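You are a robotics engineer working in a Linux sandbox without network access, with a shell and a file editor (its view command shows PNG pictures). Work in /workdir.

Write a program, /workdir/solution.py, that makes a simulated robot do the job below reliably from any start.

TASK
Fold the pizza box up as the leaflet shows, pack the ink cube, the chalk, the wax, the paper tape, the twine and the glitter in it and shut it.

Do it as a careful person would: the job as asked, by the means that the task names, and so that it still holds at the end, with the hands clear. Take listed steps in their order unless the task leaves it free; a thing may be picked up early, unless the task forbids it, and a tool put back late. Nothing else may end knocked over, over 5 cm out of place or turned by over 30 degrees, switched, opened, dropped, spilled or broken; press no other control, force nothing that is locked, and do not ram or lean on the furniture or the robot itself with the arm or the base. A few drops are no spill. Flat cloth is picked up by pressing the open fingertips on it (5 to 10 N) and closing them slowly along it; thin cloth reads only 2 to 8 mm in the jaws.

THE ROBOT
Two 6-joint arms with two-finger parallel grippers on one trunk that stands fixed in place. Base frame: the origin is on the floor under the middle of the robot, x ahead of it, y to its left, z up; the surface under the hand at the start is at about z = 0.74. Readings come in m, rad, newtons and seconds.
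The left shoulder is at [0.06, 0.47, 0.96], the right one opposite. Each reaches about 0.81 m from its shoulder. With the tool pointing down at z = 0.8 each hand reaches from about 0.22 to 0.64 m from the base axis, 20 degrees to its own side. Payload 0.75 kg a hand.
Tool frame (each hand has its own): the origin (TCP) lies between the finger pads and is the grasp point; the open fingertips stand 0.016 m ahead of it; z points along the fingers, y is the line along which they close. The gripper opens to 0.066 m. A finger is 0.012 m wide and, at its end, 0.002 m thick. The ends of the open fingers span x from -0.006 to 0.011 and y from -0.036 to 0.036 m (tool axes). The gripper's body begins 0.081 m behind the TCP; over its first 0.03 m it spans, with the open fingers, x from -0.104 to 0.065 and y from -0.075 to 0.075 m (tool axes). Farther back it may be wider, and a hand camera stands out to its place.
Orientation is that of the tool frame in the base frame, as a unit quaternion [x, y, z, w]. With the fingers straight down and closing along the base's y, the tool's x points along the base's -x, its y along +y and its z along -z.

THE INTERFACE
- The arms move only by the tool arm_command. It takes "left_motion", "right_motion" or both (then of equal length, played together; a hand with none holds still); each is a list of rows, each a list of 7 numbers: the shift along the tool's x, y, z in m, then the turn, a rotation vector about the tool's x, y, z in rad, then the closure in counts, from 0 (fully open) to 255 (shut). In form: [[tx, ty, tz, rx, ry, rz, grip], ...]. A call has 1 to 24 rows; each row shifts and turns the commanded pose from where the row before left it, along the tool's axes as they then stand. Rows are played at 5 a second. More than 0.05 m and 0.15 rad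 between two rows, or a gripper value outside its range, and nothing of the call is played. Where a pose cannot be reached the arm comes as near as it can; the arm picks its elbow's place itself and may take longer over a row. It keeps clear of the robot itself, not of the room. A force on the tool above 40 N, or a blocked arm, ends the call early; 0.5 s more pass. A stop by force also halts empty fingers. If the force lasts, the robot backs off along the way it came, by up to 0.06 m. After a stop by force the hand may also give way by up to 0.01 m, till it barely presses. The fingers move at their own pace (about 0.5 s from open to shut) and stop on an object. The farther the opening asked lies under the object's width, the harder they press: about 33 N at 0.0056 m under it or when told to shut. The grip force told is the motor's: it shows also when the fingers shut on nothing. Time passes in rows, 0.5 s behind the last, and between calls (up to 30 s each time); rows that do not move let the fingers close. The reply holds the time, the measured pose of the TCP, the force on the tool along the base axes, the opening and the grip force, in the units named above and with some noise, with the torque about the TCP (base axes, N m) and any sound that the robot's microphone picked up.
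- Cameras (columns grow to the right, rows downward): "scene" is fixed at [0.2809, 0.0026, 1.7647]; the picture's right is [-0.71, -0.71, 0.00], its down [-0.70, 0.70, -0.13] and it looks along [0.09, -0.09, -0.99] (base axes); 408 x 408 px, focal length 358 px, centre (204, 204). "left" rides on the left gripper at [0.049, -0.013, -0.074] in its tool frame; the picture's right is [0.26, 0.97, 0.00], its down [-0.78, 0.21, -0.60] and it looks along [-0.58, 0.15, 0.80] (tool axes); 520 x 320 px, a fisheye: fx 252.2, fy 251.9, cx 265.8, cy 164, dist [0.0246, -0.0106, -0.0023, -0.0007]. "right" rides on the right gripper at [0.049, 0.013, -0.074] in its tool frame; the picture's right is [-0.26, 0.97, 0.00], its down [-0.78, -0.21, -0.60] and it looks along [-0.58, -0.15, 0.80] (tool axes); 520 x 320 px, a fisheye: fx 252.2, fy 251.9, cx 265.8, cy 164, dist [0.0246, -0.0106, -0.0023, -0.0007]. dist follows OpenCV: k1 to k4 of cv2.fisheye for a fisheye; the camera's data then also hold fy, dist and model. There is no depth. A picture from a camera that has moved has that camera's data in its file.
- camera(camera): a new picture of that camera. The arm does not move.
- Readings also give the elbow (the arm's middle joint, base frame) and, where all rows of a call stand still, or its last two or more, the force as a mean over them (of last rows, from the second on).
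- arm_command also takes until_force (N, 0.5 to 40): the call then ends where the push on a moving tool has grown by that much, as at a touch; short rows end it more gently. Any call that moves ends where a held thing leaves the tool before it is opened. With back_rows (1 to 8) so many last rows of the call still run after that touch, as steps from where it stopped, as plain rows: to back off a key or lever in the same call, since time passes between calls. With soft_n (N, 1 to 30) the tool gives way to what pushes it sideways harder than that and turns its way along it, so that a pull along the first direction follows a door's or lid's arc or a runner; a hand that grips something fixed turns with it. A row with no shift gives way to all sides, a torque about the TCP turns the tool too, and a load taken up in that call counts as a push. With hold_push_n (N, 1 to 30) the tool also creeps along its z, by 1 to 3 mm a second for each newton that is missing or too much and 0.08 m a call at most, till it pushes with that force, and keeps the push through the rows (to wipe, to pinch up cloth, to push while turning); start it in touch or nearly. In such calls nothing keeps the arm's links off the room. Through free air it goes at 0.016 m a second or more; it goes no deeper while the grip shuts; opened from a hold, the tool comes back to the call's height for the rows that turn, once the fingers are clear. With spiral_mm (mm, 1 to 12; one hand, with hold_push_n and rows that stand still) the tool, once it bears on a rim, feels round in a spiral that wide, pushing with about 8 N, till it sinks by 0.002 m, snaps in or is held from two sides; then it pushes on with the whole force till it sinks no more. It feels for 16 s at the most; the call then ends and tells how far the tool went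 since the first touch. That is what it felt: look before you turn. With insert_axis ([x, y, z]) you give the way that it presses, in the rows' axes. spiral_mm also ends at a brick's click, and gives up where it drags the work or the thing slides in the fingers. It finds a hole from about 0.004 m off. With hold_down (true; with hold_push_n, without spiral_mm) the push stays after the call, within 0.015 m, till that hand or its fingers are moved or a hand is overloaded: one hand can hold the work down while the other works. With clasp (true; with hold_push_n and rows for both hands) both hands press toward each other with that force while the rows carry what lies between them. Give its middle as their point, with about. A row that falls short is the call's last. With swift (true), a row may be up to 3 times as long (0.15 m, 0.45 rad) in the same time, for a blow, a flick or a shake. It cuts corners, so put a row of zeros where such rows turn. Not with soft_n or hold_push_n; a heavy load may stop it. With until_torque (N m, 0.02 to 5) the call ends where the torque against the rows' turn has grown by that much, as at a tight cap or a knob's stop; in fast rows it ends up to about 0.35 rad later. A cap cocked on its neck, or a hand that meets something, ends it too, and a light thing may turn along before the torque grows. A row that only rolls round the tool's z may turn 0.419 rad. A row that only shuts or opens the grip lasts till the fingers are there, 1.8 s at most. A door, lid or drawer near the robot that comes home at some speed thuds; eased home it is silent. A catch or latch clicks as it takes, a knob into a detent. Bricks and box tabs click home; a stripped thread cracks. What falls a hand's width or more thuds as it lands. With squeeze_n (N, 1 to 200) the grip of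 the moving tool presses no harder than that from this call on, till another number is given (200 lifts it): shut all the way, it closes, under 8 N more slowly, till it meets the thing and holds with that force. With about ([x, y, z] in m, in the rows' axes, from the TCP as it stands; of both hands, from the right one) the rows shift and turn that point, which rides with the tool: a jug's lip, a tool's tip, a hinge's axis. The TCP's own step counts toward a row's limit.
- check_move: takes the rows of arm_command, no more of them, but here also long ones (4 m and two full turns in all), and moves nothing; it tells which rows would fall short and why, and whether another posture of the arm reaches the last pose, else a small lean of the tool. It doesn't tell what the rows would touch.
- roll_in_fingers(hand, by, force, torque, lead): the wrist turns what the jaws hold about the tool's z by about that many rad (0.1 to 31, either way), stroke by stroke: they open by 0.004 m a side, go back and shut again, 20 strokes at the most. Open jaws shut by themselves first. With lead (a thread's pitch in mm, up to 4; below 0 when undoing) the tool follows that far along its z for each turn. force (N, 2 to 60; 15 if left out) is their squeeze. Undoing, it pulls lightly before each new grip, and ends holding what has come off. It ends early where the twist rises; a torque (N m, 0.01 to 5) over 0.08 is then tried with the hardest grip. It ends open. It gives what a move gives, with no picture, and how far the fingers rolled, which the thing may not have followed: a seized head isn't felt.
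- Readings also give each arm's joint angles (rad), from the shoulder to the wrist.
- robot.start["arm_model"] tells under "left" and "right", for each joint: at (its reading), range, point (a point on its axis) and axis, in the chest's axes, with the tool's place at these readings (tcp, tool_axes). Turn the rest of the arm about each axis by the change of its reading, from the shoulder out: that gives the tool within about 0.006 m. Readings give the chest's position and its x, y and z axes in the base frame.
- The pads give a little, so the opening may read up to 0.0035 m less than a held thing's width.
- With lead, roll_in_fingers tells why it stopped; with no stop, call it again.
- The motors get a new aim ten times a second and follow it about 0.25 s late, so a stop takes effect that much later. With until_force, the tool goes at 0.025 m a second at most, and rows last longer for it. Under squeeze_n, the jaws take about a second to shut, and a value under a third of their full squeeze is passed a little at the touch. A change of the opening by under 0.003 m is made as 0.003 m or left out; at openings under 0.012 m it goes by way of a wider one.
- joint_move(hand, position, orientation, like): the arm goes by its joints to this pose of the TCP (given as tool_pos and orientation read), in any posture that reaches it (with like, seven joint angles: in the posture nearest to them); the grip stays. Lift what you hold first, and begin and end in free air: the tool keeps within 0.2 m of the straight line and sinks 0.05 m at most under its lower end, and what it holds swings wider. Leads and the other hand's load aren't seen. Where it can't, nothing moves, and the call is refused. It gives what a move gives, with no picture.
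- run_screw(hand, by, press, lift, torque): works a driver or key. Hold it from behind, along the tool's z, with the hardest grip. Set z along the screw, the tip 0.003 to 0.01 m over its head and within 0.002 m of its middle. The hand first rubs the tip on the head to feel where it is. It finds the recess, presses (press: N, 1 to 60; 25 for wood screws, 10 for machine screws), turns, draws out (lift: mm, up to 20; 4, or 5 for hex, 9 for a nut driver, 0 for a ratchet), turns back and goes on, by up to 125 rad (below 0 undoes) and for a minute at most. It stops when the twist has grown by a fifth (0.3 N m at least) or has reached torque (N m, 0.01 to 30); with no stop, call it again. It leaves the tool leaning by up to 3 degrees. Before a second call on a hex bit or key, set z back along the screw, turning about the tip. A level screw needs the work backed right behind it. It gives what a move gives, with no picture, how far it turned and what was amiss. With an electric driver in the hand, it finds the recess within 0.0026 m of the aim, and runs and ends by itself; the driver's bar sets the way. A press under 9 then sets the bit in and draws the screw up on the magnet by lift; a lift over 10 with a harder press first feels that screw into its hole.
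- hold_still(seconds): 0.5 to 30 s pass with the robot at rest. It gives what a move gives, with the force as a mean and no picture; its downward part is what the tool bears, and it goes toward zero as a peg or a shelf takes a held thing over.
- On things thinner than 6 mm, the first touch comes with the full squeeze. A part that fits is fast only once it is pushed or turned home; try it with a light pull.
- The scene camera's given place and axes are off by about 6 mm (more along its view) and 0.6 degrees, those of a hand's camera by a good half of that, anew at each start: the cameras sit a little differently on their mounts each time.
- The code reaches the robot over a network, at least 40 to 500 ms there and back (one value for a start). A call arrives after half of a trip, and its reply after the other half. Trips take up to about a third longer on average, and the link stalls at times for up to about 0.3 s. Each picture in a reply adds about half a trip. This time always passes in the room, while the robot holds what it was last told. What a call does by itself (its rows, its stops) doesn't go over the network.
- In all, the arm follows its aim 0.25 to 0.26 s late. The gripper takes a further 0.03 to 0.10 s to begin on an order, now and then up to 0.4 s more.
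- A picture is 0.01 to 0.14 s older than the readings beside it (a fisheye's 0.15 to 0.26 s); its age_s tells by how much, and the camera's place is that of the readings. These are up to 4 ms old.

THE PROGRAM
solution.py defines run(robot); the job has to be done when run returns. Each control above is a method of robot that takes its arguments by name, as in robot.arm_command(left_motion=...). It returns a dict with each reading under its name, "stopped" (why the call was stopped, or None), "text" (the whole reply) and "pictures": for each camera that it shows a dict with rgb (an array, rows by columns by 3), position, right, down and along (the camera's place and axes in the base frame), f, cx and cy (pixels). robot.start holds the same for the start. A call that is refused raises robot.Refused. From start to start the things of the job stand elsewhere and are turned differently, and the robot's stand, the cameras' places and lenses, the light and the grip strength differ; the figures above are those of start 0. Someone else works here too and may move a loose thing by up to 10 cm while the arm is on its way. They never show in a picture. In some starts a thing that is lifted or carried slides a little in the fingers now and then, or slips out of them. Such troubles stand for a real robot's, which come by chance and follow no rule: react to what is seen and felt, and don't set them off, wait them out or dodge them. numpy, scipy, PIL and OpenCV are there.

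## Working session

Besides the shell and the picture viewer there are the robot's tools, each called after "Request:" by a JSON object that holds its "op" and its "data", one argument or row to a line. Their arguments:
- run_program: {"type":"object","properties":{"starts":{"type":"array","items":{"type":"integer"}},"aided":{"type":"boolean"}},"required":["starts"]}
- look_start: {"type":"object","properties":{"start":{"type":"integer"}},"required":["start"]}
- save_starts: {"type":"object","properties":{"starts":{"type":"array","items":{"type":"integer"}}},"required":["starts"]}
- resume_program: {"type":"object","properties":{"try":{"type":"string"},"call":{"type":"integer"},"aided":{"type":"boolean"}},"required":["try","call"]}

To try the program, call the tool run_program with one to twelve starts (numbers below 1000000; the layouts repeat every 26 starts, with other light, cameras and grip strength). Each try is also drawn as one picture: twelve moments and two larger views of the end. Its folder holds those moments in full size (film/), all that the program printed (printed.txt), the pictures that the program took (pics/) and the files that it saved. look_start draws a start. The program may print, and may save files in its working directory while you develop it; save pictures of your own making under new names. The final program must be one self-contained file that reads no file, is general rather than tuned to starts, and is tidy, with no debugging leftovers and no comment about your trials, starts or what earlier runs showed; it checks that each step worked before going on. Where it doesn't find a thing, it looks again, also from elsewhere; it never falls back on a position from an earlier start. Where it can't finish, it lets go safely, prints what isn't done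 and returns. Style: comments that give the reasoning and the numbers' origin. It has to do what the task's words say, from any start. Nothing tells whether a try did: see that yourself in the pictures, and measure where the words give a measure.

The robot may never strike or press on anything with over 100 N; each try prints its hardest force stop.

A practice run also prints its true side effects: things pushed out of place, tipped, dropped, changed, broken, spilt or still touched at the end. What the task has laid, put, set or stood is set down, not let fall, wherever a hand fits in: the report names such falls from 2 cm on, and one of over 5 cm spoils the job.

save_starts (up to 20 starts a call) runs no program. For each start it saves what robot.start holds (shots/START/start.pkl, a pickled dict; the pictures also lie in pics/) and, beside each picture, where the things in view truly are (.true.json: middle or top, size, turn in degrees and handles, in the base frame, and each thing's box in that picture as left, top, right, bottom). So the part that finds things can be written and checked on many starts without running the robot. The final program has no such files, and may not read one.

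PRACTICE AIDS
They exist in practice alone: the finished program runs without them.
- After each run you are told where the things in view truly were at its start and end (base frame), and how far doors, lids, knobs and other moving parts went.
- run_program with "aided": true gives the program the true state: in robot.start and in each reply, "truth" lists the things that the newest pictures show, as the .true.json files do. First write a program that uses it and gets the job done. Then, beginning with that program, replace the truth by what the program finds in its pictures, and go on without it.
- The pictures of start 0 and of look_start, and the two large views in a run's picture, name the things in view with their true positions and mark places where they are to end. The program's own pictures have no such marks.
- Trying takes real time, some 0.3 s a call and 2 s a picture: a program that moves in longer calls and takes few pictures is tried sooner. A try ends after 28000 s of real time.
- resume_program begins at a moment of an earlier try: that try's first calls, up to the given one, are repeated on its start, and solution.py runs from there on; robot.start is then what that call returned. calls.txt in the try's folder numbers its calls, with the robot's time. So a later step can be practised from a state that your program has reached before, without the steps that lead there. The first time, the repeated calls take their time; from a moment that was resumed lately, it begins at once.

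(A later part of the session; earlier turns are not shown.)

```bash
cd /workdir && cat src/25_hull.py src/30_box.py
```

```text
# ---------------------------------------------------------------- room

# The gripper's outline (mm; h is the height behind the fingertips), felt out with check_move at the base plate.
FINGER_H = np.array([0.0, 16, 36, 56, 66, 90]) * MM
FINGER_THICK = np.array([2.0, 8.5, 16.5, 24, 25.5, 28.5]) * MM
FINGER_FRONT = np.array([5.2, 8.5, 11.5, 17.5, 24.5, 28.5]) * MM
FINGER_BACK = np.array([5.2, 10.5, 18, 25.5, 29, 30]) * MM
# Rail, motor and wrist, hand camera, and the block on the tool's back: lowest and highest corner (x, y, h).
BODY = np.array([[(-32, -75, 92), (32, 75, 130)], [(-36, -36, 100), (36, 36, 250)],
                 [(25, -28, 88), (62, 28, 135)], [(-119, -26, 110), (-30, 26, 175)]]) * MM
BODY_POINTS = np.vstack([block(low, high, 0.035) for low, high in BODY])
FOREARM = 0.04
# The base plate overhangs the table; the robot refuses to come nearer to it than this.
PLATE_X, PLATE_Z = 0.176, 0.837
PLATE_EDGE = np.array([(PLATE_X, y, PLATE_Z) for y in np.arange(-0.5, 0.5, 0.008)])
FLIP = np.array([1, 1, -1])


@lru_cache(maxsize=200)
def finger_points(width, height=FINGER_H[-1], count=10):
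    """Points on the fingers' edges up to this height behind their tips (tool axes, from the middle of the tips)."""
    h = np.linspace(0, height, count)
    xs = (np.interp(h, FINGER_H, FINGER_FRONT), -np.interp(h, FINGER_H, FINGER_BACK))
    ys = (width / 2 + 0 * h, width / 2 + np.interp(h, FINGER_H, FINGER_THICK))
    return np.vstack([np.c_[x, side * y, -h] for x, y, side in product(xs, ys, (1, -1))])


def hand_points(aim):
    return aim.p + np.vstack([finger_points(aim.width), BODY_POINTS * FLIP]) @ aim.R.T


def arm_points(arm, aims):
    """Points on the hand and the forearm at these aims."""
    joints = arm.chain.links(arm.solve(aims)[0])[2]
    ring = np.vstack([np.eye(3), -np.eye(3)]) * FOREARM
    forearm = [j[4] + (j[2] - j[4]) * s + ring for j in joints for s in np.linspace(0, 0.6, 6)]
    return np.vstack([hand_points(aim) for aim in aims] + forearm)


def hand_gap(aim, points):
    """About how far the nearest of the points stays from the hand; below 0 inside it."""
    local = (points - aim.p) @ aim.R * FLIP
    x, y, h = local.T
    local = local[(np.abs(x + 0.03) < 0.125) & (np.abs(y) < 0.11) & (np.abs(h - 0.125) < 0.16)].T
    if not local.size:
        return 0.035
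    x, y, h = local[0], np.abs(local[1]) - aim.width / 2, local[2]
    finger = np.max([x - np.interp(h, FINGER_H, FINGER_FRONT), -x - np.interp(h, FINGER_H, FINGER_BACK),
                     -y, y - np.interp(h, FINGER_H, FINGER_THICK), -h, h - FINGER_H[-1]], 0)
    body = np.maximum(BODY[:, 0, :, None] - local, local - BODY[:, 1, :, None]).max(1)
    return min(finger.min(), body.min(), 0.035)


NO_ROOM = 3.0


def tight(share):
    """The cost of having only this share of the room that is wanted."""
    return np.maximum(0.0, 1 - share) ** 2 + 2 * (share < 0)


def crowding(arm, aims, obstacles, limit=np.inf):
    """How tight it gets for an arm along the aims: 0 with all the room it wants, NO_ROOM or more where it would touch
    or not reach. The reckoning ends early once the limit is passed."""
    postures, room = arm.solve(aims)
    if room < 0:
        return np.inf
    own = np.array([hand_points(aim) for aim in aims])
    cost = tight(room / 0.015) + tight((own[:, -len(BODY_POINTS):, 2].min() - TABLE_Z) / 0.02)
    for obstacle in obstacles:
        if cost < limit:
            cost += obstacle.cost(aims, own)
    if cost < limit:
        joints = arm.chain.links(postures)[2]
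        cost += sum(obstacle.forearm_cost(joints[:, 4], joints[:, 2]) for obstacle in obstacles)
    if cost < limit and (own[..., ::2] - [PLATE_X, PLATE_Z]).max(-1).min() < 0.05:
        # The robot keeps clear of itself by its readings, which put the hand a centimetre or so from where it is.
        read = [Aim(p, R, aim.width) for p, R, aim in zip(*arm.chain.links(postures - arm.offset)[:2], aims)]
        cost += tight(min(min(hand_gap(aim, PLATE_EDGE), np.max(hand_points(aim)[:, ::2] - [PLATE_X, PLATE_Z], 1).min())
                          for aim in read) / 0.008)
    return cost


class Obstacle:
    """Points that a hand and its forearm are to stay clear of: by `wanted` if they can, and by `least` at any rate."""

    def __init__(self, points, wanted, least=0.0):
        self.points, self.wanted, self.least = points, wanted, least
        self.low, self.high = points.min(0, initial=np.inf) - wanted, points.max(0, initial=-np.inf) + wanted
        self.tall = points[points[:, 2] > TABLE_Z + 0.06][::3]

    def price(self, gap):
        return tight((gap - self.least) / (self.wanted - self.least))

    def cost(self, aims, own):
        """For a hand at these aims, where it has the points `own`."""
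        near = ((own.max(1) > self.low) & (own.min(1) < self.high)).all(1)
        return self.price(min((hand_gap(aim, self.points) for aim, look in zip(aims, near) if look), default=np.inf))

    def forearm_cost(self, wrists, elbows):
        to, bone = self.tall[:, None] - wrists, elbows - wrists
        along = np.clip((to * bone).sum(-1) / (bone * bone).sum(-1), 0, 1)
        return self.price(np.linalg.norm(to - along[..., None] * bone, axis=-1).min(initial=np.inf) - FOREARM)


def arm_obstacle(arm, aims):
    return Obstacle(arm_points(arm, aims), 0.028, 0.005)


def roomiest(arm, options, obstacles, limit=NO_ROOM):
    """The total cost and the aims of the best of some pairs (price, aims); no aims if none stays under the limit."""
    return (cheapest(options, lambda aims, left: crowding(arm, aims, obstacles, left), 1, limit) + [(np.inf, None)])[0]


def cheapest(options, cost, count=1, limit=NO_ROOM):
    """The best few (total, option) of pairs (price, option), where cost(option, limit) >= 0 adds to the price."""
    best = []
    for price, option in sorted(options, key=lambda pair: pair[0]):
        if price >= limit:
            break
        total = price + cost(option, limit - price)
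        if total < limit:
            best = sorted(best + [(total, option)], key=lambda pair: pair[0])[:count]
            limit = best[-1][0] if len(best) == count else limit
    return best


# ---------------------------------------------------------------- the box

# The blank in its own frame (mm): origin in the middle of the floor panel, x toward the lid, y to the left.
# Measured from pictures of the flat blank. "+" is the left part of a pair, "-" the right one.
CARD = 3 * MM
HALF_X, HALF_Y, WALL = 69.0, 86.5, 39.0


def _both(half):
    return half + _mirror(half)


def _mirror(outline):
    return [(x, -y) for x, y in outline[::-1]]


def _panels():
    """Name: (parent, a point of the crease, its axis, outline)."""
    panels = {"floor": (None, None, None, _both([(-69, 86.5), (69, 86.5)])),
              "front": ("floor", (-69, 0), (0, 1), _both([(-108, 86), (-69, 86)])),
              "top": ("front", (-108, 0), (0, 1), _both([(-115, 84), (-108, 84)])),
              "inner": ("top", (-115, 0), (0, 1),
                        _both([(-152, 31), (-155, 33), (-155, 63), (-152, 65), (-152, 81), (-115, 84)])),
              "back": ("floor", (69, 0), (0, -1), _both([(69, 86), (108, 86)])),
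              "lid": ("back", (108, 0), (0, -1), _both([(108, 82.5), (237, 82.5)])),
              "flap": ("lid", (237, 0), (0, -1), _both([(237, 76), (268, 66)]))}
    for sign, mark, shape in ((1, "+", list), (-1, "-", _mirror)):
        panels["side" + mark] = ("floor", (0, sign * 86.5), (sign, 0),
                                 shape([(-65.5, 86.5), (65.5, 86.5), (65.5, 125.5), (-65.5, 125.5)]))
        panels["front ear" + mark] = ("side" + mark, (-65.5, 0), (0, 1),
                                      shape([(-65.5, 90), (-65.5, 124), (-94, 124), (-116, 114), (-116, 90)]))
        panels["back ear" + mark] = ("side" + mark, (65.5, 0), (0, -1),
                                     shape([(65.5, 90), (112.5, 90), (112.5, 114), (93, 124), (65.5, 124)]))
        panels["wing" + mark] = ("lid", (0, sign * 82.5), (sign, 0),
                                 shape([(115, 82.5), (230, 82.5), (218, 113.5), (150, 113.5), (131, 102), (120, 92)]))
    return panels


PANELS = _panels()
NAMES = list(PANELS)
CREASES = NAMES[1:]


def panel_frames(angles):
    """Where each panel lies in the box frame (z = 0 in the middle of the floor's card) at these crease angles."""
    frames = {"floor": (np.eye(3), np.zeros(3))}
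    for name in CREASES:
        parent, point, axis, _ = PANELS[name]
        r = turn(np.radians(angles[name]) * np.array([*axis, 0.0]))
        c = np.array([*point, 0.0]) * MM
        R, t = frames[parent]
        frames[name] = (R @ r, t + R @ (c - r @ c))
    return frames


def _along_outline(name, step, phase):
    """Points on a panel's outline and the outline's direction there."""
    corners = np.array([(*c, 0.0) for c in PANELS[name][3]])
    points, ways = [], []
    for a, b in zip(corners, np.roll(corners, -1, 0)):
        count = max(1, int(np.linalg.norm(b - a) / step))
        for s in (np.arange(count) + phase) / count:
            points.append((a + (b - a) * s) * MM)
            ways.append(unit(b - a))
    return np.array(points), np.array(ways)


def _over_face(name):
    """Points all over a panel."""
    corners = np.float32(PANELS[name][3])
    grid = product(*(np.arange(a, b, 10) for a, b in zip(corners.min(0), corners.max(0))))
    inside = [(x * MM, y * MM, 0) for x, y in grid if depth_in(name, (x, y)) > 4]
    return np.vstack([_along_outline(name, 5, 0.0)[0], np.reshape(inside, (-1, 3))])


def depth_in(name, point):
    """How far (mm) a point of the flat blank lies inside a panel."""
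    return cv2.pointPolygonTest(np.float32(PANELS[name][3]), (float(point[0]), float(point[1])), True)


def _planes(name):
    """Eight planes (outward normal, offset, pink) that bound a panel's card. Faces and creases are pink, cuts are not."""
    corners = cv2.convexHull(np.float32(PANELS[name][3]))[:, 0]
    planes = [(0, 0, 1, CARD / 2, True), (0, 0, -1, CARD / 2, True)]
    for a, b in zip(corners, np.roll(corners, -1, 0)):
        out = unit([b[1] - a[1], a[0] - b[0]])
        planes.append((*out, 0, out @ a * MM, any(depth_in(other, (a + b) / 2 + out) > 0 for other in NAMES)))
    return planes + planes[:1] * (8 - len(planes))


def carried_by(name):
    """A panel and all that hang on it."""
    return [name] + [part for child in CREASES if PANELS[child][0] == name for part in carried_by(child)]


FACES = {name: _over_face(name) for name in NAMES}
RINGS = {name: _along_outline(name, 10, 0.0)[0] for name in NAMES}
PLANES = np.array([_planes(name) for name in NAMES], float)
# Points on the rims of both faces of every panel, the rim's direction there, and the panel's number.
RIM_POINTS, RIM_WAYS, RIM_PANEL = map(np.array, zip(*[
    (point + [0, 0, z], way, i) for i, name in enumerate(NAMES)
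    for point, way in zip(*_along_outline(name, 4, 0.5)) for z in (CARD / 2, -CARD / 2)]))


class Box:
    """The box as it is believed to lie: pose of its floor and crease angles in degrees."""

    def __init__(self, origin, axes, angles):
        self.origin, self.axes, self.angles = origin, axes, angles
        frames = panel_frames(angles)
        self.turns = np.array([axes @ frames[name][0] for name in NAMES])
        self.shifts = np.array([axes @ frames[name][1] + origin for name in NAMES])

    def place(self, points, panels):
        """Points of the flat blank, each on its panel, in the base frame."""
        return np.einsum("nij,nj->ni", self.turns[panels], points) + self.shifts[panels]

    def on(self, name, points):
        i = NAMES.index(name)
        return np.asarray(points) @ self.turns[i].T + self.shifts[i]

    def bent(self, changes):
        return Box(self.origin, self.axes, {**self.angles, **changes})

    def slid(self, move):
        """The box shifted by move[:2] and turned about its origin by move[2] degrees."""
        return Box(self.origin + [*move[:2], 0], about(UP, move[2]) @ self.axes, self.angles)

    def carry(self, aims, to):
        """Aims that were made for this pose of the box, for another."""
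        R = to.axes @ self.axes.T
        return [aim._replace(p=to.origin + R @ (aim.p - self.origin), R=R @ aim.R) for aim in aims]

    def shows_pink(self, eye, rays):
        """Whether the first thing that each ray from the eye meets of the box is pink."""
        normals = np.einsum("pij,pkj->pki", self.turns, PLANES[..., :3])
        inside = PLANES[..., 3] - np.einsum("pki,pi->pk", normals, eye - self.shifts)
        rates = np.float32(normals.transpose(1, 0, 2)) @ np.float32(rays.T) + np.float32(1e-12)
        lengths = np.float32(inside.T[..., None]) / rates
        entries = np.where(rates < 0, lengths, 0)
        near = entries.max(0)
        near[near >= np.where(rates > 0, lengths, np.inf).min(0)] = np.inf
        panel, ray = near.argmin(0), np.arange(len(rays))
        return np.isfinite(near[panel, ray]) & (PLANES[panel, entries[:, panel, ray].argmax(0), 4] > 0)

    def standing(self, names=NAMES):
        """Points on these panels that stand off the table."""
        points = np.vstack([self.on(name, FACES[name]) for name in names])
        return points[points[:, 2] > TABLE_Z + 2 * CARD]

    def at(self, x, y, z):
        """A point given in mm in the box frame, z counted from the table."""
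        return self.origin + self.axes @ np.array([x * MM, y * MM, z * MM - CARD / 2])

    def local(self, p):
        return ((np.asarray(p) - self.origin) @ self.axes + [0, 0, CARD / 2]) / MM

    @property
    def yaw(self):
        return np.degrees(np.arctan2(self.axes[1, 0], self.axes[0, 0]))


class Crease:
    """A crease's own axes: along it, out over its flap as that lay flat, and up from the panel it hangs on."""

    def __init__(self, box, name):
        parent, point, axis, _ = PANELS[name]
        frame = box.turns[NAMES.index(parent)]
        self.origin = box.on(parent, np.array([*point, 0]) * MM)
        self.axis, self.along, self.up = frame @ [*axis, 0], frame @ np.abs([*axis, 0]), frame[:, 2]
        self.out = np.cross(self.up, self.axis)

    def way(self, degrees):
        return np.cos(np.radians(degrees)) * self.out + np.sin(np.radians(degrees)) * self.up

    def face(self, station, radius, degrees):
        """A point on the flap's outer face (mm along the crease and away from it) at this angle."""
        return self.origin + (station * self.along + radius * self.way(degrees)) * MM + self.way(degrees - 90) * CARD / 2

    def angle(self, point):
        """The flap's angle when its outer face passes through the point."""
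        u, v = (point - self.origin) @ self.out, (point - self.origin) @ self.up
        return wrap(np.degrees(np.arctan2(v, u) + np.arcsin(min(1, CARD / 2 / np.hypot(u, v)))) - 90) + 90
```

```bash
cd /workdir && cat src/40_vision.py src/42_top.py src/45_estimate.py
```

```text
# ---------------------------------------------------------------- pictures

class View:
    """A camera's lens, place and axes (columns: right, down, along)."""

    def __init__(self, picture, position=None, axes=None):
        self.picture = picture
        self.position = np.array(picture["position"]) if position is None else position
        self.axes = np.array([picture[k] for k in ("right", "down", "along")]).T if axes is None else axes

    def project(self, points):
        c, d = self.picture, (points - self.position) @ self.axes
        x, y, z = d[..., 0], d[..., 1], d[..., 2]
        if c.get("model") != "fisheye":
            return np.stack([c["cx"] + c["f"] * x / z, c["cy"] + c["f"] * y / z], -1)
        r = np.hypot(x, y) + 1e-12
        t = np.arctan2(r, z)
        t2, k = np.minimum(t * t, 2.5), c["dist"]
        scale = t * (1 + t2 * (k[0] + t2 * (k[1] + t2 * (k[2] + t2 * k[3])))) / r
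        return np.stack([c["cx"] + c["f"] * scale * x, c["cy"] + c["fy"] * scale * y], -1)

    def moved(self, x):
        """The view shifted by x[:3] and turned about itself by x[3:] (base axes)."""
        return View(self.picture, self.position + x[:3], turn(x[3:]) @ self.axes)


def sample(image, uv):
    """The image between its pixels; 0 outside it."""
    uv = uv.astype(np.float32)
    if uv.ndim == 2:
        return sample(image, uv[:, None])[:, 0]
    return cv2.remap(image, uv[..., 0], uv[..., 1], cv2.INTER_LINEAR)


def disc(radius):
    return cv2.getStructuringElement(cv2.MORPH_ELLIPSE, (2 * radius + 1, 2 * radius + 1))


class Colours:
    """What the finders need of a picture. The table, which is most of what is light in it, sets what counts as grey."""

    def __init__(self, picture):
        rgb = cv2.GaussianBlur(picture["rgb"].astype(np.float32), (0, 0), 0.7) + 4
        self.light = rgb.mean(-1)
        white = np.percentile(self.light, 90)
        cast = rgb / rgb[..., 1:2]
        plain = (self.light > 0.5 * white) & (cast[..., 0] * cast[..., 2] < 1.25)
        self.rgb = rgb / (np.median(cast[plain], 0) if plain.any() else 1)
        red, green, blue = self.rgb.transpose(2, 0, 1)
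        # Pink card has more red and blue than green; table and wood do not. The ratio holds in light and shade, the
        # difference keeps a blurred edge in its place.
        self.pink = np.log(red * blue / green ** 2)
        self.chroma = red + blue - 2 * green
        self.warm = np.log(red / blue)
        # The robot is dark and has no colour; the flutes in a cut edge are so too, but narrower.
        robot = np.uint8((self.light < 0.4 * white) & (np.ptp(self.rgb, axis=-1) < 22))
        robot = cv2.morphologyEx(robot, cv2.MORPH_OPEN, disc(3))
        self.free = np.float32(1 - cv2.dilate(robot, disc(3), borderValue=1))


Edges = namedtuple("Edges", "points panels uv normal")


def expected_edges(view, box, colours, names=NAMES):
    """Rim points of these panels at which pink gives way to something else for two pixels or more, and which the robot
    does not hide: point of the blank, panel, pixel, and the normal that leads away from the pink."""
    pick = np.flatnonzero(np.isin(RIM_PANEL, [NAMES.index(name) for name in names]))
    places = box.place(RIM_POINTS[pick], RIM_PANEL[pick])
    seen = sample(colours.free, view.project(places)) > 0.9
    pick, places = pick[seen], places[seen]
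    ways = box.place(RIM_POINTS[pick] + RIM_WAYS[pick] * MM, RIM_PANEL[pick]) - places
    rays = places - view.position
    across = np.cross(rays, ways)
    across *= np.linalg.norm(rays, axis=1)[:, None] / np.linalg.norm(across, axis=1)[:, None] / view.picture["f"]
    across[box.shows_pink(view.position, rays + 0.3 * across)] *= -1
    for pixels in (-0.3, 0.3, -2, 2):
        keep = box.shows_pink(view.position, rays + pixels * across) == (pixels < 0)
        pick, rays, ways, across = pick[keep], rays[keep], ways[keep], across[keep]
    uv, ahead, aside = (view.project(view.position + rays + step) for step in (0, ways, across))
    normal = (ahead - uv)[:, ::-1] * [1, -1]
    normal *= (np.sign((normal * (aside - uv)).sum(1)) / np.linalg.norm(normal, axis=1))[:, None]
    return Edges(RIM_POINTS[pick], RIM_PANEL[pick], uv, normal)


def best_peak(score, slope, steps):
    """Per row, the step of the best-scored peak of the slope, refined by a parabola; and whether there is one."""
    score = score.copy()
    score[:, 1:-1] *= (slope[:, 1:-1] >= slope[:, :-2]) & (slope[:, 1:-1] >= slope[:, 2:])
    score[:, [0, -1]] = 0
    rows, j = np.arange(len(score)), np.clip(score.argmax(1), 1, len(steps) - 2)
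    a, b, c = slope[rows, j - 1], slope[rows, j], slope[rows, j + 1]
    return steps[j] + 0.5 * np.clip(0.5 * (a - c) / (a - 2 * b + c - 1e-6), -1, 1), score[rows, j] > 0


def card_edges(colours, edges, reach):
    """How far along each normal, within so many pixels, pink gives way to something that is not the robot."""
    if not len(edges.uv):
        return np.zeros(0), np.zeros(0, bool)
    steps = np.arange(-reach - 2.5, reach + 2.51, 0.5)
    line = edges.uv[:, None] + steps[None, :, None] * edges.normal[:, None]
    chroma, pink, free = (sample(m, line) for m in (colours.chroma, colours.pink, colours.free))
    slope = chroma[:, 3:-7] - chroma[:, 7:-3]
    beyond = np.minimum(pink[:, 8:-2], pink[:, 10:])
    good = (pink[:, :-10] > 0.22) & (beyond < 0.55 * pink[:, :-10]) & (slope > 6) & (free[:, 5:-5] > 0.9)
    return best_peak(good * slope / (1 + (steps[5:-5] / reach) ** 2), slope, steps[5:-5])


def _finger_rim():
    """Points and directions on the outline of the open fingers' last 2 cm as their camera sees it (tool frame)."""
    a, b = np.array([8.7, 33, 16]), np.array([-1.7, 33, 16])
    points, ways = [], []
    for p, q, count in ((a + [2.35, 13.9, -20], a, 8), (a, b, 6), (b, b + [-6.95, 1.83, -20], 8)):
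        for s in np.linspace(0.18, 0.82, count):
            points += [(p + (q - p) * s) * MM * [1, side, 1] for side in (1, -1)]
            ways += [unit(q - p) * [side, 1, side] for side in (1, -1)]
    return np.array(points), np.array(ways)


FINGER_POINTS, FINGER_WAYS = _finger_rim()


def finger_edges(colours, view, reach):
    """Where the dark fingers end in a view that is given in the tool frame: pixel, normal, found."""
    uv = view.project(FINGER_POINTS)
    way = view.project(FINGER_POINTS + FINGER_WAYS * MM) - uv
    normal = np.c_[-way[:, 1], way[:, 0]] / np.linalg.norm(way, axis=1)[:, None]
    steps = np.arange(-reach - 2, reach + 2.01, 0.5)
    light = sample(colours.light, uv[:, None] + steps[None, :, None] * normal[:, None])
    slope = light[:, 6:-2] - light[:, 2:-6]
    shift, found = best_peak(slope * (slope > 15) * (light[:, :-8] < 80), slope, steps[4:-4])
    return uv + shift[:, None] * normal, normal, found


def mount(side):
    """Place and axes of a hand's camera in the tool frame, as the robot's description gives them."""
    along = unit([-0.5765, side * 0.1523, 0.8028])
    down = unit(np.cross(along, [side * 0.2554, 0.9668, 0.0]))
    return np.array([48.5, -side * 12.8, -74.0]) * MM, np.array([np.cross(down, along), down, along]).T


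# ---------------------------------------------------------------- the table from above

BOARD = np.array([0.24, 0.085, 0.008])   # the two boards that the things lie on, as measured in pictures


class Chart:
    """A picture redrawn as the map of a level plane: columns along x, rows along y, one every `step` metres."""

    def __init__(self, view, z=TABLE_Z, low=(0.12, -0.62), high=(0.92, 0.62), step=0.003):
        self.view, self.z, self.low, self.step = view, z, np.array(low), step
        x, y = (np.arange(a, b, step) for a, b in zip(low, high))
        self.points = np.stack(np.broadcast_arrays(x, y[:, None], z), -1)
        self.uv = view.project(self.points)

    def of(self, image):
        return sample(image, self.uv)

    def cells(self, points):
        """Where points at any height show on the map."""
        eye = self.view.position
        on_plane = eye + (points - eye) * (eye[2] - self.z) / (eye[2] - points[..., 2:])
        return (on_plane[..., :2] - self.low) / self.step

    def mask(self, outlines):
        mask = np.zeros(self.uv.shape[:2], np.uint8)
        for outline in outlines:
            cv2.fillPoly(mask, [np.int32(np.round(self.cells(outline) * 8))], 1, shift=3)
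        return mask

    def match(self, evidence, outlines, pivot, turns_tried):
        """The move (x, y, degrees about the pivot) that best lays a shape on evidence between 1 (for it) and -1
        (against it), with nothing for it in a margin around; the score of that move, and that of none."""
        best, still = (-np.inf, None), 0.0
        for degrees in turns_tried:
            mask = self.mask([(outline - pivot) @ about(UP, degrees).T + pivot for outline in outlines])
            wider = cv2.dilate(mask, disc(4))
            x, y, width, height = cv2.boundingRect(wider)
            kernel = np.float32(2.0 * mask - wider)[y:y + height, x:x + width] / wider.sum()
            scores = cv2.filter2D(evidence, -1, kernel, borderType=cv2.BORDER_CONSTANT)
            here = np.array([x + width // 2, y + height // 2])
            _, score, _, there = cv2.minMaxLoc(scores)
            best = max(best, (score, [*(there - here) * self.step, degrees]), key=lambda pair: pair[0])
            still = scores[here[1], here[0]] if degrees == 0 else still
        return np.array(best[1]), best[0], still


def box_outlines(box):
    return [box.on(name, RINGS[name]) for name in NAMES]


def find_box(view, colours, box, turns_tried):
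    """The move that lays the box best on what is pink in the scene picture, its score, and that of no move."""
    chart = Chart(view)
    return chart.match(chart.of(np.clip((colours.pink - 0.17) / 0.1, -1, 1) * colours.free),
                       box_outlines(box), box.origin, turns_tried)


def rectangle(length, width):
    return np.array([(-1, -1, 0), (1, -1, 0), (1, 1, 0), (-1, 1, 0)]) * [length / 2, width / 2, 0]


def find_boards(view, colours):
    """The corners of the two boards' tops. Wood is warmer than the table, and not pink."""
    chart, middle = Chart(view, TABLE_Z + BOARD[2]), np.array([0.45, 0, TABLE_Z + BOARD[2]])
    wood = np.where(colours.pink > 0.17, -1, np.clip((colours.warm - 0.13) / 0.06, -1, 1)) * colours.free
    evidence, boards = chart.of(np.float32(wood)), []
    evidence[chart.points[..., 0] > 0.72] = -1
    for _ in range(2):
        move, score, _ = chart.match(evidence, [middle + rectangle(*BOARD[:2])], middle, np.arange(-90, 90, 2))
        if score > 0.45:
            boards.append(middle + [*move[:2], 0] + rectangle(*BOARD[:2]) @ about(UP, move[2]).T)
            evidence[chart.mask(boards) > 0] = -1
    return boards


def find_leaflet(view, colours, known):
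    """The ends of the leaflet's foot. It is as white as the table, but full of thin dark lines, most of them level."""
    chart = Chart(view)
    lines = cv2.morphologyEx(colours.light, cv2.MORPH_BLACKHAT, disc(2)) / colours.light
    unknown = (cv2.dilate(chart.mask(known), disc(3)) == 0) & (chart.points[..., 0] > 0.5)
    ink = unknown & (chart.of(lines * colours.free) > 0.06)
    parts = cv2.connectedComponents(cv2.dilate(np.uint8(ink), disc(6)))[1]
    sheet = unknown & (parts == np.bincount(parts[ink], minlength=1).argmax())
    strokes, drawings = chart.points[sheet & ink], chart.points[sheet & (chart.of(colours.pink * colours.free) > 0.25)]
    if len(strokes) < 500 or len(drawings) < 100:
        return None
    skew = max(range(-30, 31), key=lambda a: (np.bincount(np.int32(strokes @ toward(a) / 0.004)) ** 2).sum())
    back, along = toward(skew), toward(skew + 90)
    foot = np.percentile(drawings @ back, 0.3) - 0.022       # the lowest drawing shows this far beyond the foot
    return [foot * back + end * along + TABLE_Z * UP for end in np.percentile(strokes @ along, [0, 100])]


# Length, width (0 for a round thing) and height in mm; the colour of the top as log(red / green) and
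# log(blue / green), and how far in from the rim it reaches (mm). All as measured in pictures.
Thing = namedtuple("Thing", "name length width height tint band")
THINGS = [Thing("ink cube", 32, 32, 19, (-0.19, 0.44), 3), Thing("chalk", 36, 24, 18, (0.0, -0.62), 3),
          Thing("wax", 36, 24, 18, (1.0, 0.08), 3), Thing("paper tape", 35, 0, 18, (-0.57, -0.31), 3),
          Thing("twine", 34, 0, 19, (0.08, -0.14), 10), Thing("glitter", 34, 0, 19, (0.18, -0.71), 3)]
WOOD, PINK = np.array([0.09, -0.15]), np.array([0.3, 0.08])
Sighting = namedtuple("Sighting", "score foot yaw")      # foot: the middle of the thing's underside


def top_rim(thing):
    """Points around a thing's top and the outward normals there, from its middle and with its length along x."""
    if not thing.width:
        normals = np.array([toward(a) for a in range(0, 360, 15)])
        return normals * thing.length / 2 * MM, normals
    normals = np.repeat([toward(a) for a in range(0, 360, 90)], 6, 0)
    points = normals + np.cross(UP, normals) * np.tile(np.linspace(-0.8, 0.8, 6), 4)[:, None]
    return points * [thing.length / 2 * MM, thing.width / 2 * MM, 0], normals


def find_thing(view, colours, thing, near, radius):
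    """The best sighting of a thing that stands as high as `near` and within `radius` of it. It scores by the share of
    the rim that has the thing's colour inside and an edge on it; only the edge tells the twine from its board."""
    tint, own = np.log(colours.rgb[..., ::2] / colours.rgb[..., 1:2]), np.array(thing.tint)
    pixel = np.linalg.norm(near - view.position) / view.picture["f"]
    # Shade deepens a colour; blur thins it with the label's white or the board's wood, the more so from afar.
    weakest = np.interp(pixel, [1 * MM, 2.5 * MM], [0.6, 0.35])
    shades = [own * s + WOOD * (1 - s) * w for s in np.geomspace(weakest, 1.5, 10) for w in ((0, 0.7) if s < 1 else (0,))]
    off = np.min([np.abs(tint - shade).max(-1) / (0.03 + 0.1 * np.linalg.norm(shade)) for shade in shades], 0)
    alike = np.float32(np.clip(2 - off, 0, 1) * (np.abs(tint - PINK).max(-1) > 0.08))
    logs, top = np.float32(np.log(colours.rgb)), thing.height * MM * UP

    def scores(feet, yaw, gap):
        points, normals = (part @ about(UP, yaw).T for part in top_rim(thing))
        rims = feet[:, None] + points
        inside = np.minimum(*(sample(alike, view.project(rims + top - normals * mm * MM)) for mm in (2.5, thing.band)))
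        upper, lower = (np.abs(sample(logs, view.project(rim + gap * normals))
                               - sample(logs, view.project(rim - gap * normals))).max(-1) for rim in (rims + top, rims))
        edge = np.maximum(upper, lower * (((view.position - rims) * normals).sum(-1) > 0))
        return (inside * edge / (edge + 0.05)).mean(1)

    def best(feet, yaws, gap):
        table = np.array([scores(feet, yaw, max(gap, pixel)) for yaw in yaws])
        i, j = np.unravel_index(table.argmax(), table.shape)
        return Sighting(table[i, j], feet[j], yaws[i])

    chart = Chart(view, near[2] + top[2], near[:2] - radius, near[:2] + radius)
    yaws = np.arange(0, 180, 15) if thing.width else [0]
    patch = cv2.blur(chart.of(alike), (11, 11)) - 0.7 * cv2.blur(chart.of(alike), (21, 21))
    likely = np.argsort(-patch, axis=None)[:6000 // len(yaws)]
    found = best(chart.points.reshape(-1, 3)[likely] - top, yaws, 2 * MM)
    for step in (1.5, 0.5):
        around = np.array([(x, y, 0) for x, y in product(range(-2, 3), repeat=2)]) * step * MM
        found = best(found.foot + around, found.yaw + 3 * step * np.arange(-2, 3) if thing.width else [0], 1.2 * MM)
    return found


# ---------------------------------------------------------------- the estimate

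class Estimate:
    """One Gaussian belief about all that is not known exactly: each arm's joint offsets, each camera's error, the
    pose of the box and its crease angles. Every picture refines all of it by the edges of the card."""

    JOINT = {"left": slice(0, 6), "right": slice(6, 12)}
    CAMERA = {"left": slice(12, 18), "right": slice(18, 24), "scene": slice(24, 30)}
    POSE = slice(30, 33)                 # x, y, yaw
    ANGLES = slice(33, 33 + len(CREASES))

    def __init__(self, arms):
        self.arms = arms
        self.mean = np.zeros(self.ANGLES.stop)
        self.mean[self.POSE] = 0.35, 0, 0
        # The spreads of joints and cameras follow the robot's description.
        joints, hand_camera = [0.015] * 3 + [0.04] * 3, [0.0035] * 3 + [0.005] * 3
        self.cov = np.diag(np.array(2 * joints + 2 * hand_camera + [0.008] * 3 + [0.011] * 3
                                    + [0.1, 0.1, 0.5] + [0.005] * len(CREASES)) ** 2)

    def box(self, mean=None):
        mean = self.mean if mean is None else mean
        x, y, yaw = mean[self.POSE]
        return Box(np.array([x, y, TABLE_Z + CARD / 2]), turn(UP * yaw), dict(zip(CREASES, np.degrees(mean[self.ANGLES]))))

    def expect(self, angles, spread):
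        """Forget the angles of some creases and believe these, give or take so many degrees."""
        for crease, degrees in angles.items():
            i = self.ANGLES.start + CREASES.index(crease)
            self.mean[i] = np.radians(degrees)
            self.cov[i, :] = self.cov[:, i] = 0
            self.cov[i, i] = np.radians(spread) ** 2

    def loosen(self, shift, yaw, move=(0, 0, 0)):
        """The box has made this move, give or take so much (m, degrees)."""
        self.mean[self.POSE] += [*move[:2], np.radians(move[2])]
        self.cov[self.POSE, self.POSE] += np.diag([shift, shift, np.radians(yaw)]) ** 2

    def drift(self, arm):
        """The joints' offsets change a little with the posture."""
        part = self.JOINT[arm.name]
        self.cov[part, part] += np.eye(6) * 0.001 ** 2

    def view(self, camera, picture, mean=None, q=None):
        """The camera as it truly lay; for a hand's camera q are the joint readings (else found from the picture)."""
        mean = self.mean if mean is None else mean
        error = mean[self.CAMERA[camera]]
        if camera == "scene":
            return View(picture).moved(error)
        arm = self.arms[camera]
        q = self.joints_at(camera, picture) if q is None else q
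        position, axes = mount(arm.side)
        p, R, _, _ = arm.chain.links(q + mean[self.JOINT[camera]], position + error[:3])
        return View(picture, p, R @ turn(error[3:]) @ axes)

    def joints_at(self, camera, picture):
        arm, given = self.arms[camera], View(picture)
        position, axes = mount(arm.side)
        tool = Rotation.from_matrix(given.axes @ axes.T).as_matrix()
        return arm.chain.solve(given.position + tool @ (TIP - position), tool)[0]

    def believe(self, mean, cov):
        self.mean, self.cov = mean, cov
        for name, arm in self.arms.items():
            arm.offset = mean[self.JOINT[name]].copy()

    def see_fingers(self, camera, picture, colours):
        """Refine a hand camera's place on its mount by where it shows the wide open fingers."""
        part, mean = self.CAMERA[camera], self.mean.copy()
        position, axes = mount(self.arms[camera].side)

        def view(error):
            return View(picture, position + error[:3], turn(error[3:]) @ axes)

        def residual(error):
            return ((view(error).project(FINGER_POINTS) - target) * normal).sum(1)[found]

        for reach in (24, 14, 8, 5, 3):
            target, normal, found = finger_edges(colours, view(mean[part]), reach)
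            for _ in range(3):
                r = residual(mean[part])
                J = np.zeros((len(r), len(mean)))
                J[:, part] = np.transpose([residual(mean[part] + 1e-5 * e) - r for e in np.eye(6)]) / 1e-5
                mean, cov = gauss_newton(self.mean, self.cov, mean, r, J, max(0.6, reach / 5))
        if (np.abs(r) < 1).sum() > 0.6 * len(found):
            self.believe(mean, cov)

    def fit(self, camera, picture, colours, reach, names=NAMES):
        """The belief that best fits the edges of these panels in a picture, searched for within so many pixels at
        first: mean, covariance, the view, and the share of the expected edge points that were found."""
        size = len(self.mean)
        q = None if camera == "scene" else self.joints_at(camera, picture)
        # Six more unknowns hold for this picture alone: play in the joints moves the camera a little.
        play = np.repeat([0.0005, 0.002], 3) * (0.2 if camera == "scene" else 1.0)
        prior, prior_cov = np.r_[self.mean, np.zeros(6)], np.diag(np.r_[np.zeros(size), play ** 2])
        prior_cov[:size, :size] = self.cov
        mean, cov, nudges = prior, prior_cov, np.eye(size + 6) * 1e-5
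        of_view = np.r_[self.CAMERA[camera], self.JOINT.get(camera, slice(0, 0)), size:size + 6]

        def view(m):
            return self.view(camera, picture, m, q).moved(m[size:])

        def residual(seen_from, places):
            return ((seen_from.project(places) - target) * normal).sum(1)

        for reach in np.round(np.geomspace(reach, 2.5, int(np.log(reach) * 2.2))):
            edges = expected_edges(view(mean), self.box(mean), colours, names)
            shift, found = card_edges(colours, edges, reach)
            if found.sum() < 12:
                return self.mean, self.cov, view(prior), 0.0
            points, panels, uv, normal = (part[found] for part in edges)
            target = uv + shift[found, None] * normal
            seen_from, places = view(mean), self.box(mean).place(points, panels)
            r, J = residual(seen_from, places), np.zeros((len(points), size + 6))
            for i in of_view:
                J[:, i] = (residual(view(mean + nudges[i]), places) - r) / 1e-5
            for i in range(self.POSE.start, size):
                J[:, i] = (residual(seen_from, self.box(mean + nudges[i]).place(points, panels)) - r) / 1e-5
            for _ in range(3):
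                mean, cov = gauss_newton(prior, prior_cov, mean, r, J, max(0.6, reach / 5))
                r = residual(view(mean), self.box(mean).place(points, panels))
        return mean[:size], cov[:size, :size], view(mean), (np.abs(r) < 1.5).sum() / len(found)


def gauss_newton(prior, prior_cov, mean, residual, J, noise):
    """One step toward the best fit. Far residuals count little; neighbours on an edge count as a third each."""
    weight = 1 / (1 + (residual / noise) ** 2) / noise ** 2 / 3
    information = np.linalg.inv(prior_cov)
    cov = np.linalg.inv(information + J.T @ (J * weight[:, None]))
    return mean - cov @ (J.T @ (weight * residual) + information @ (mean - prior)), (cov + cov.T) / 2


def edge_score(view, box, colours, names):
    """The edge points of these panels that are found where the box would show them, less a third of the rest."""
    _, found = card_edges(colours, expected_edges(view, box, colours, names), 3)
    return found.sum() - (~found).sum() / 3
```

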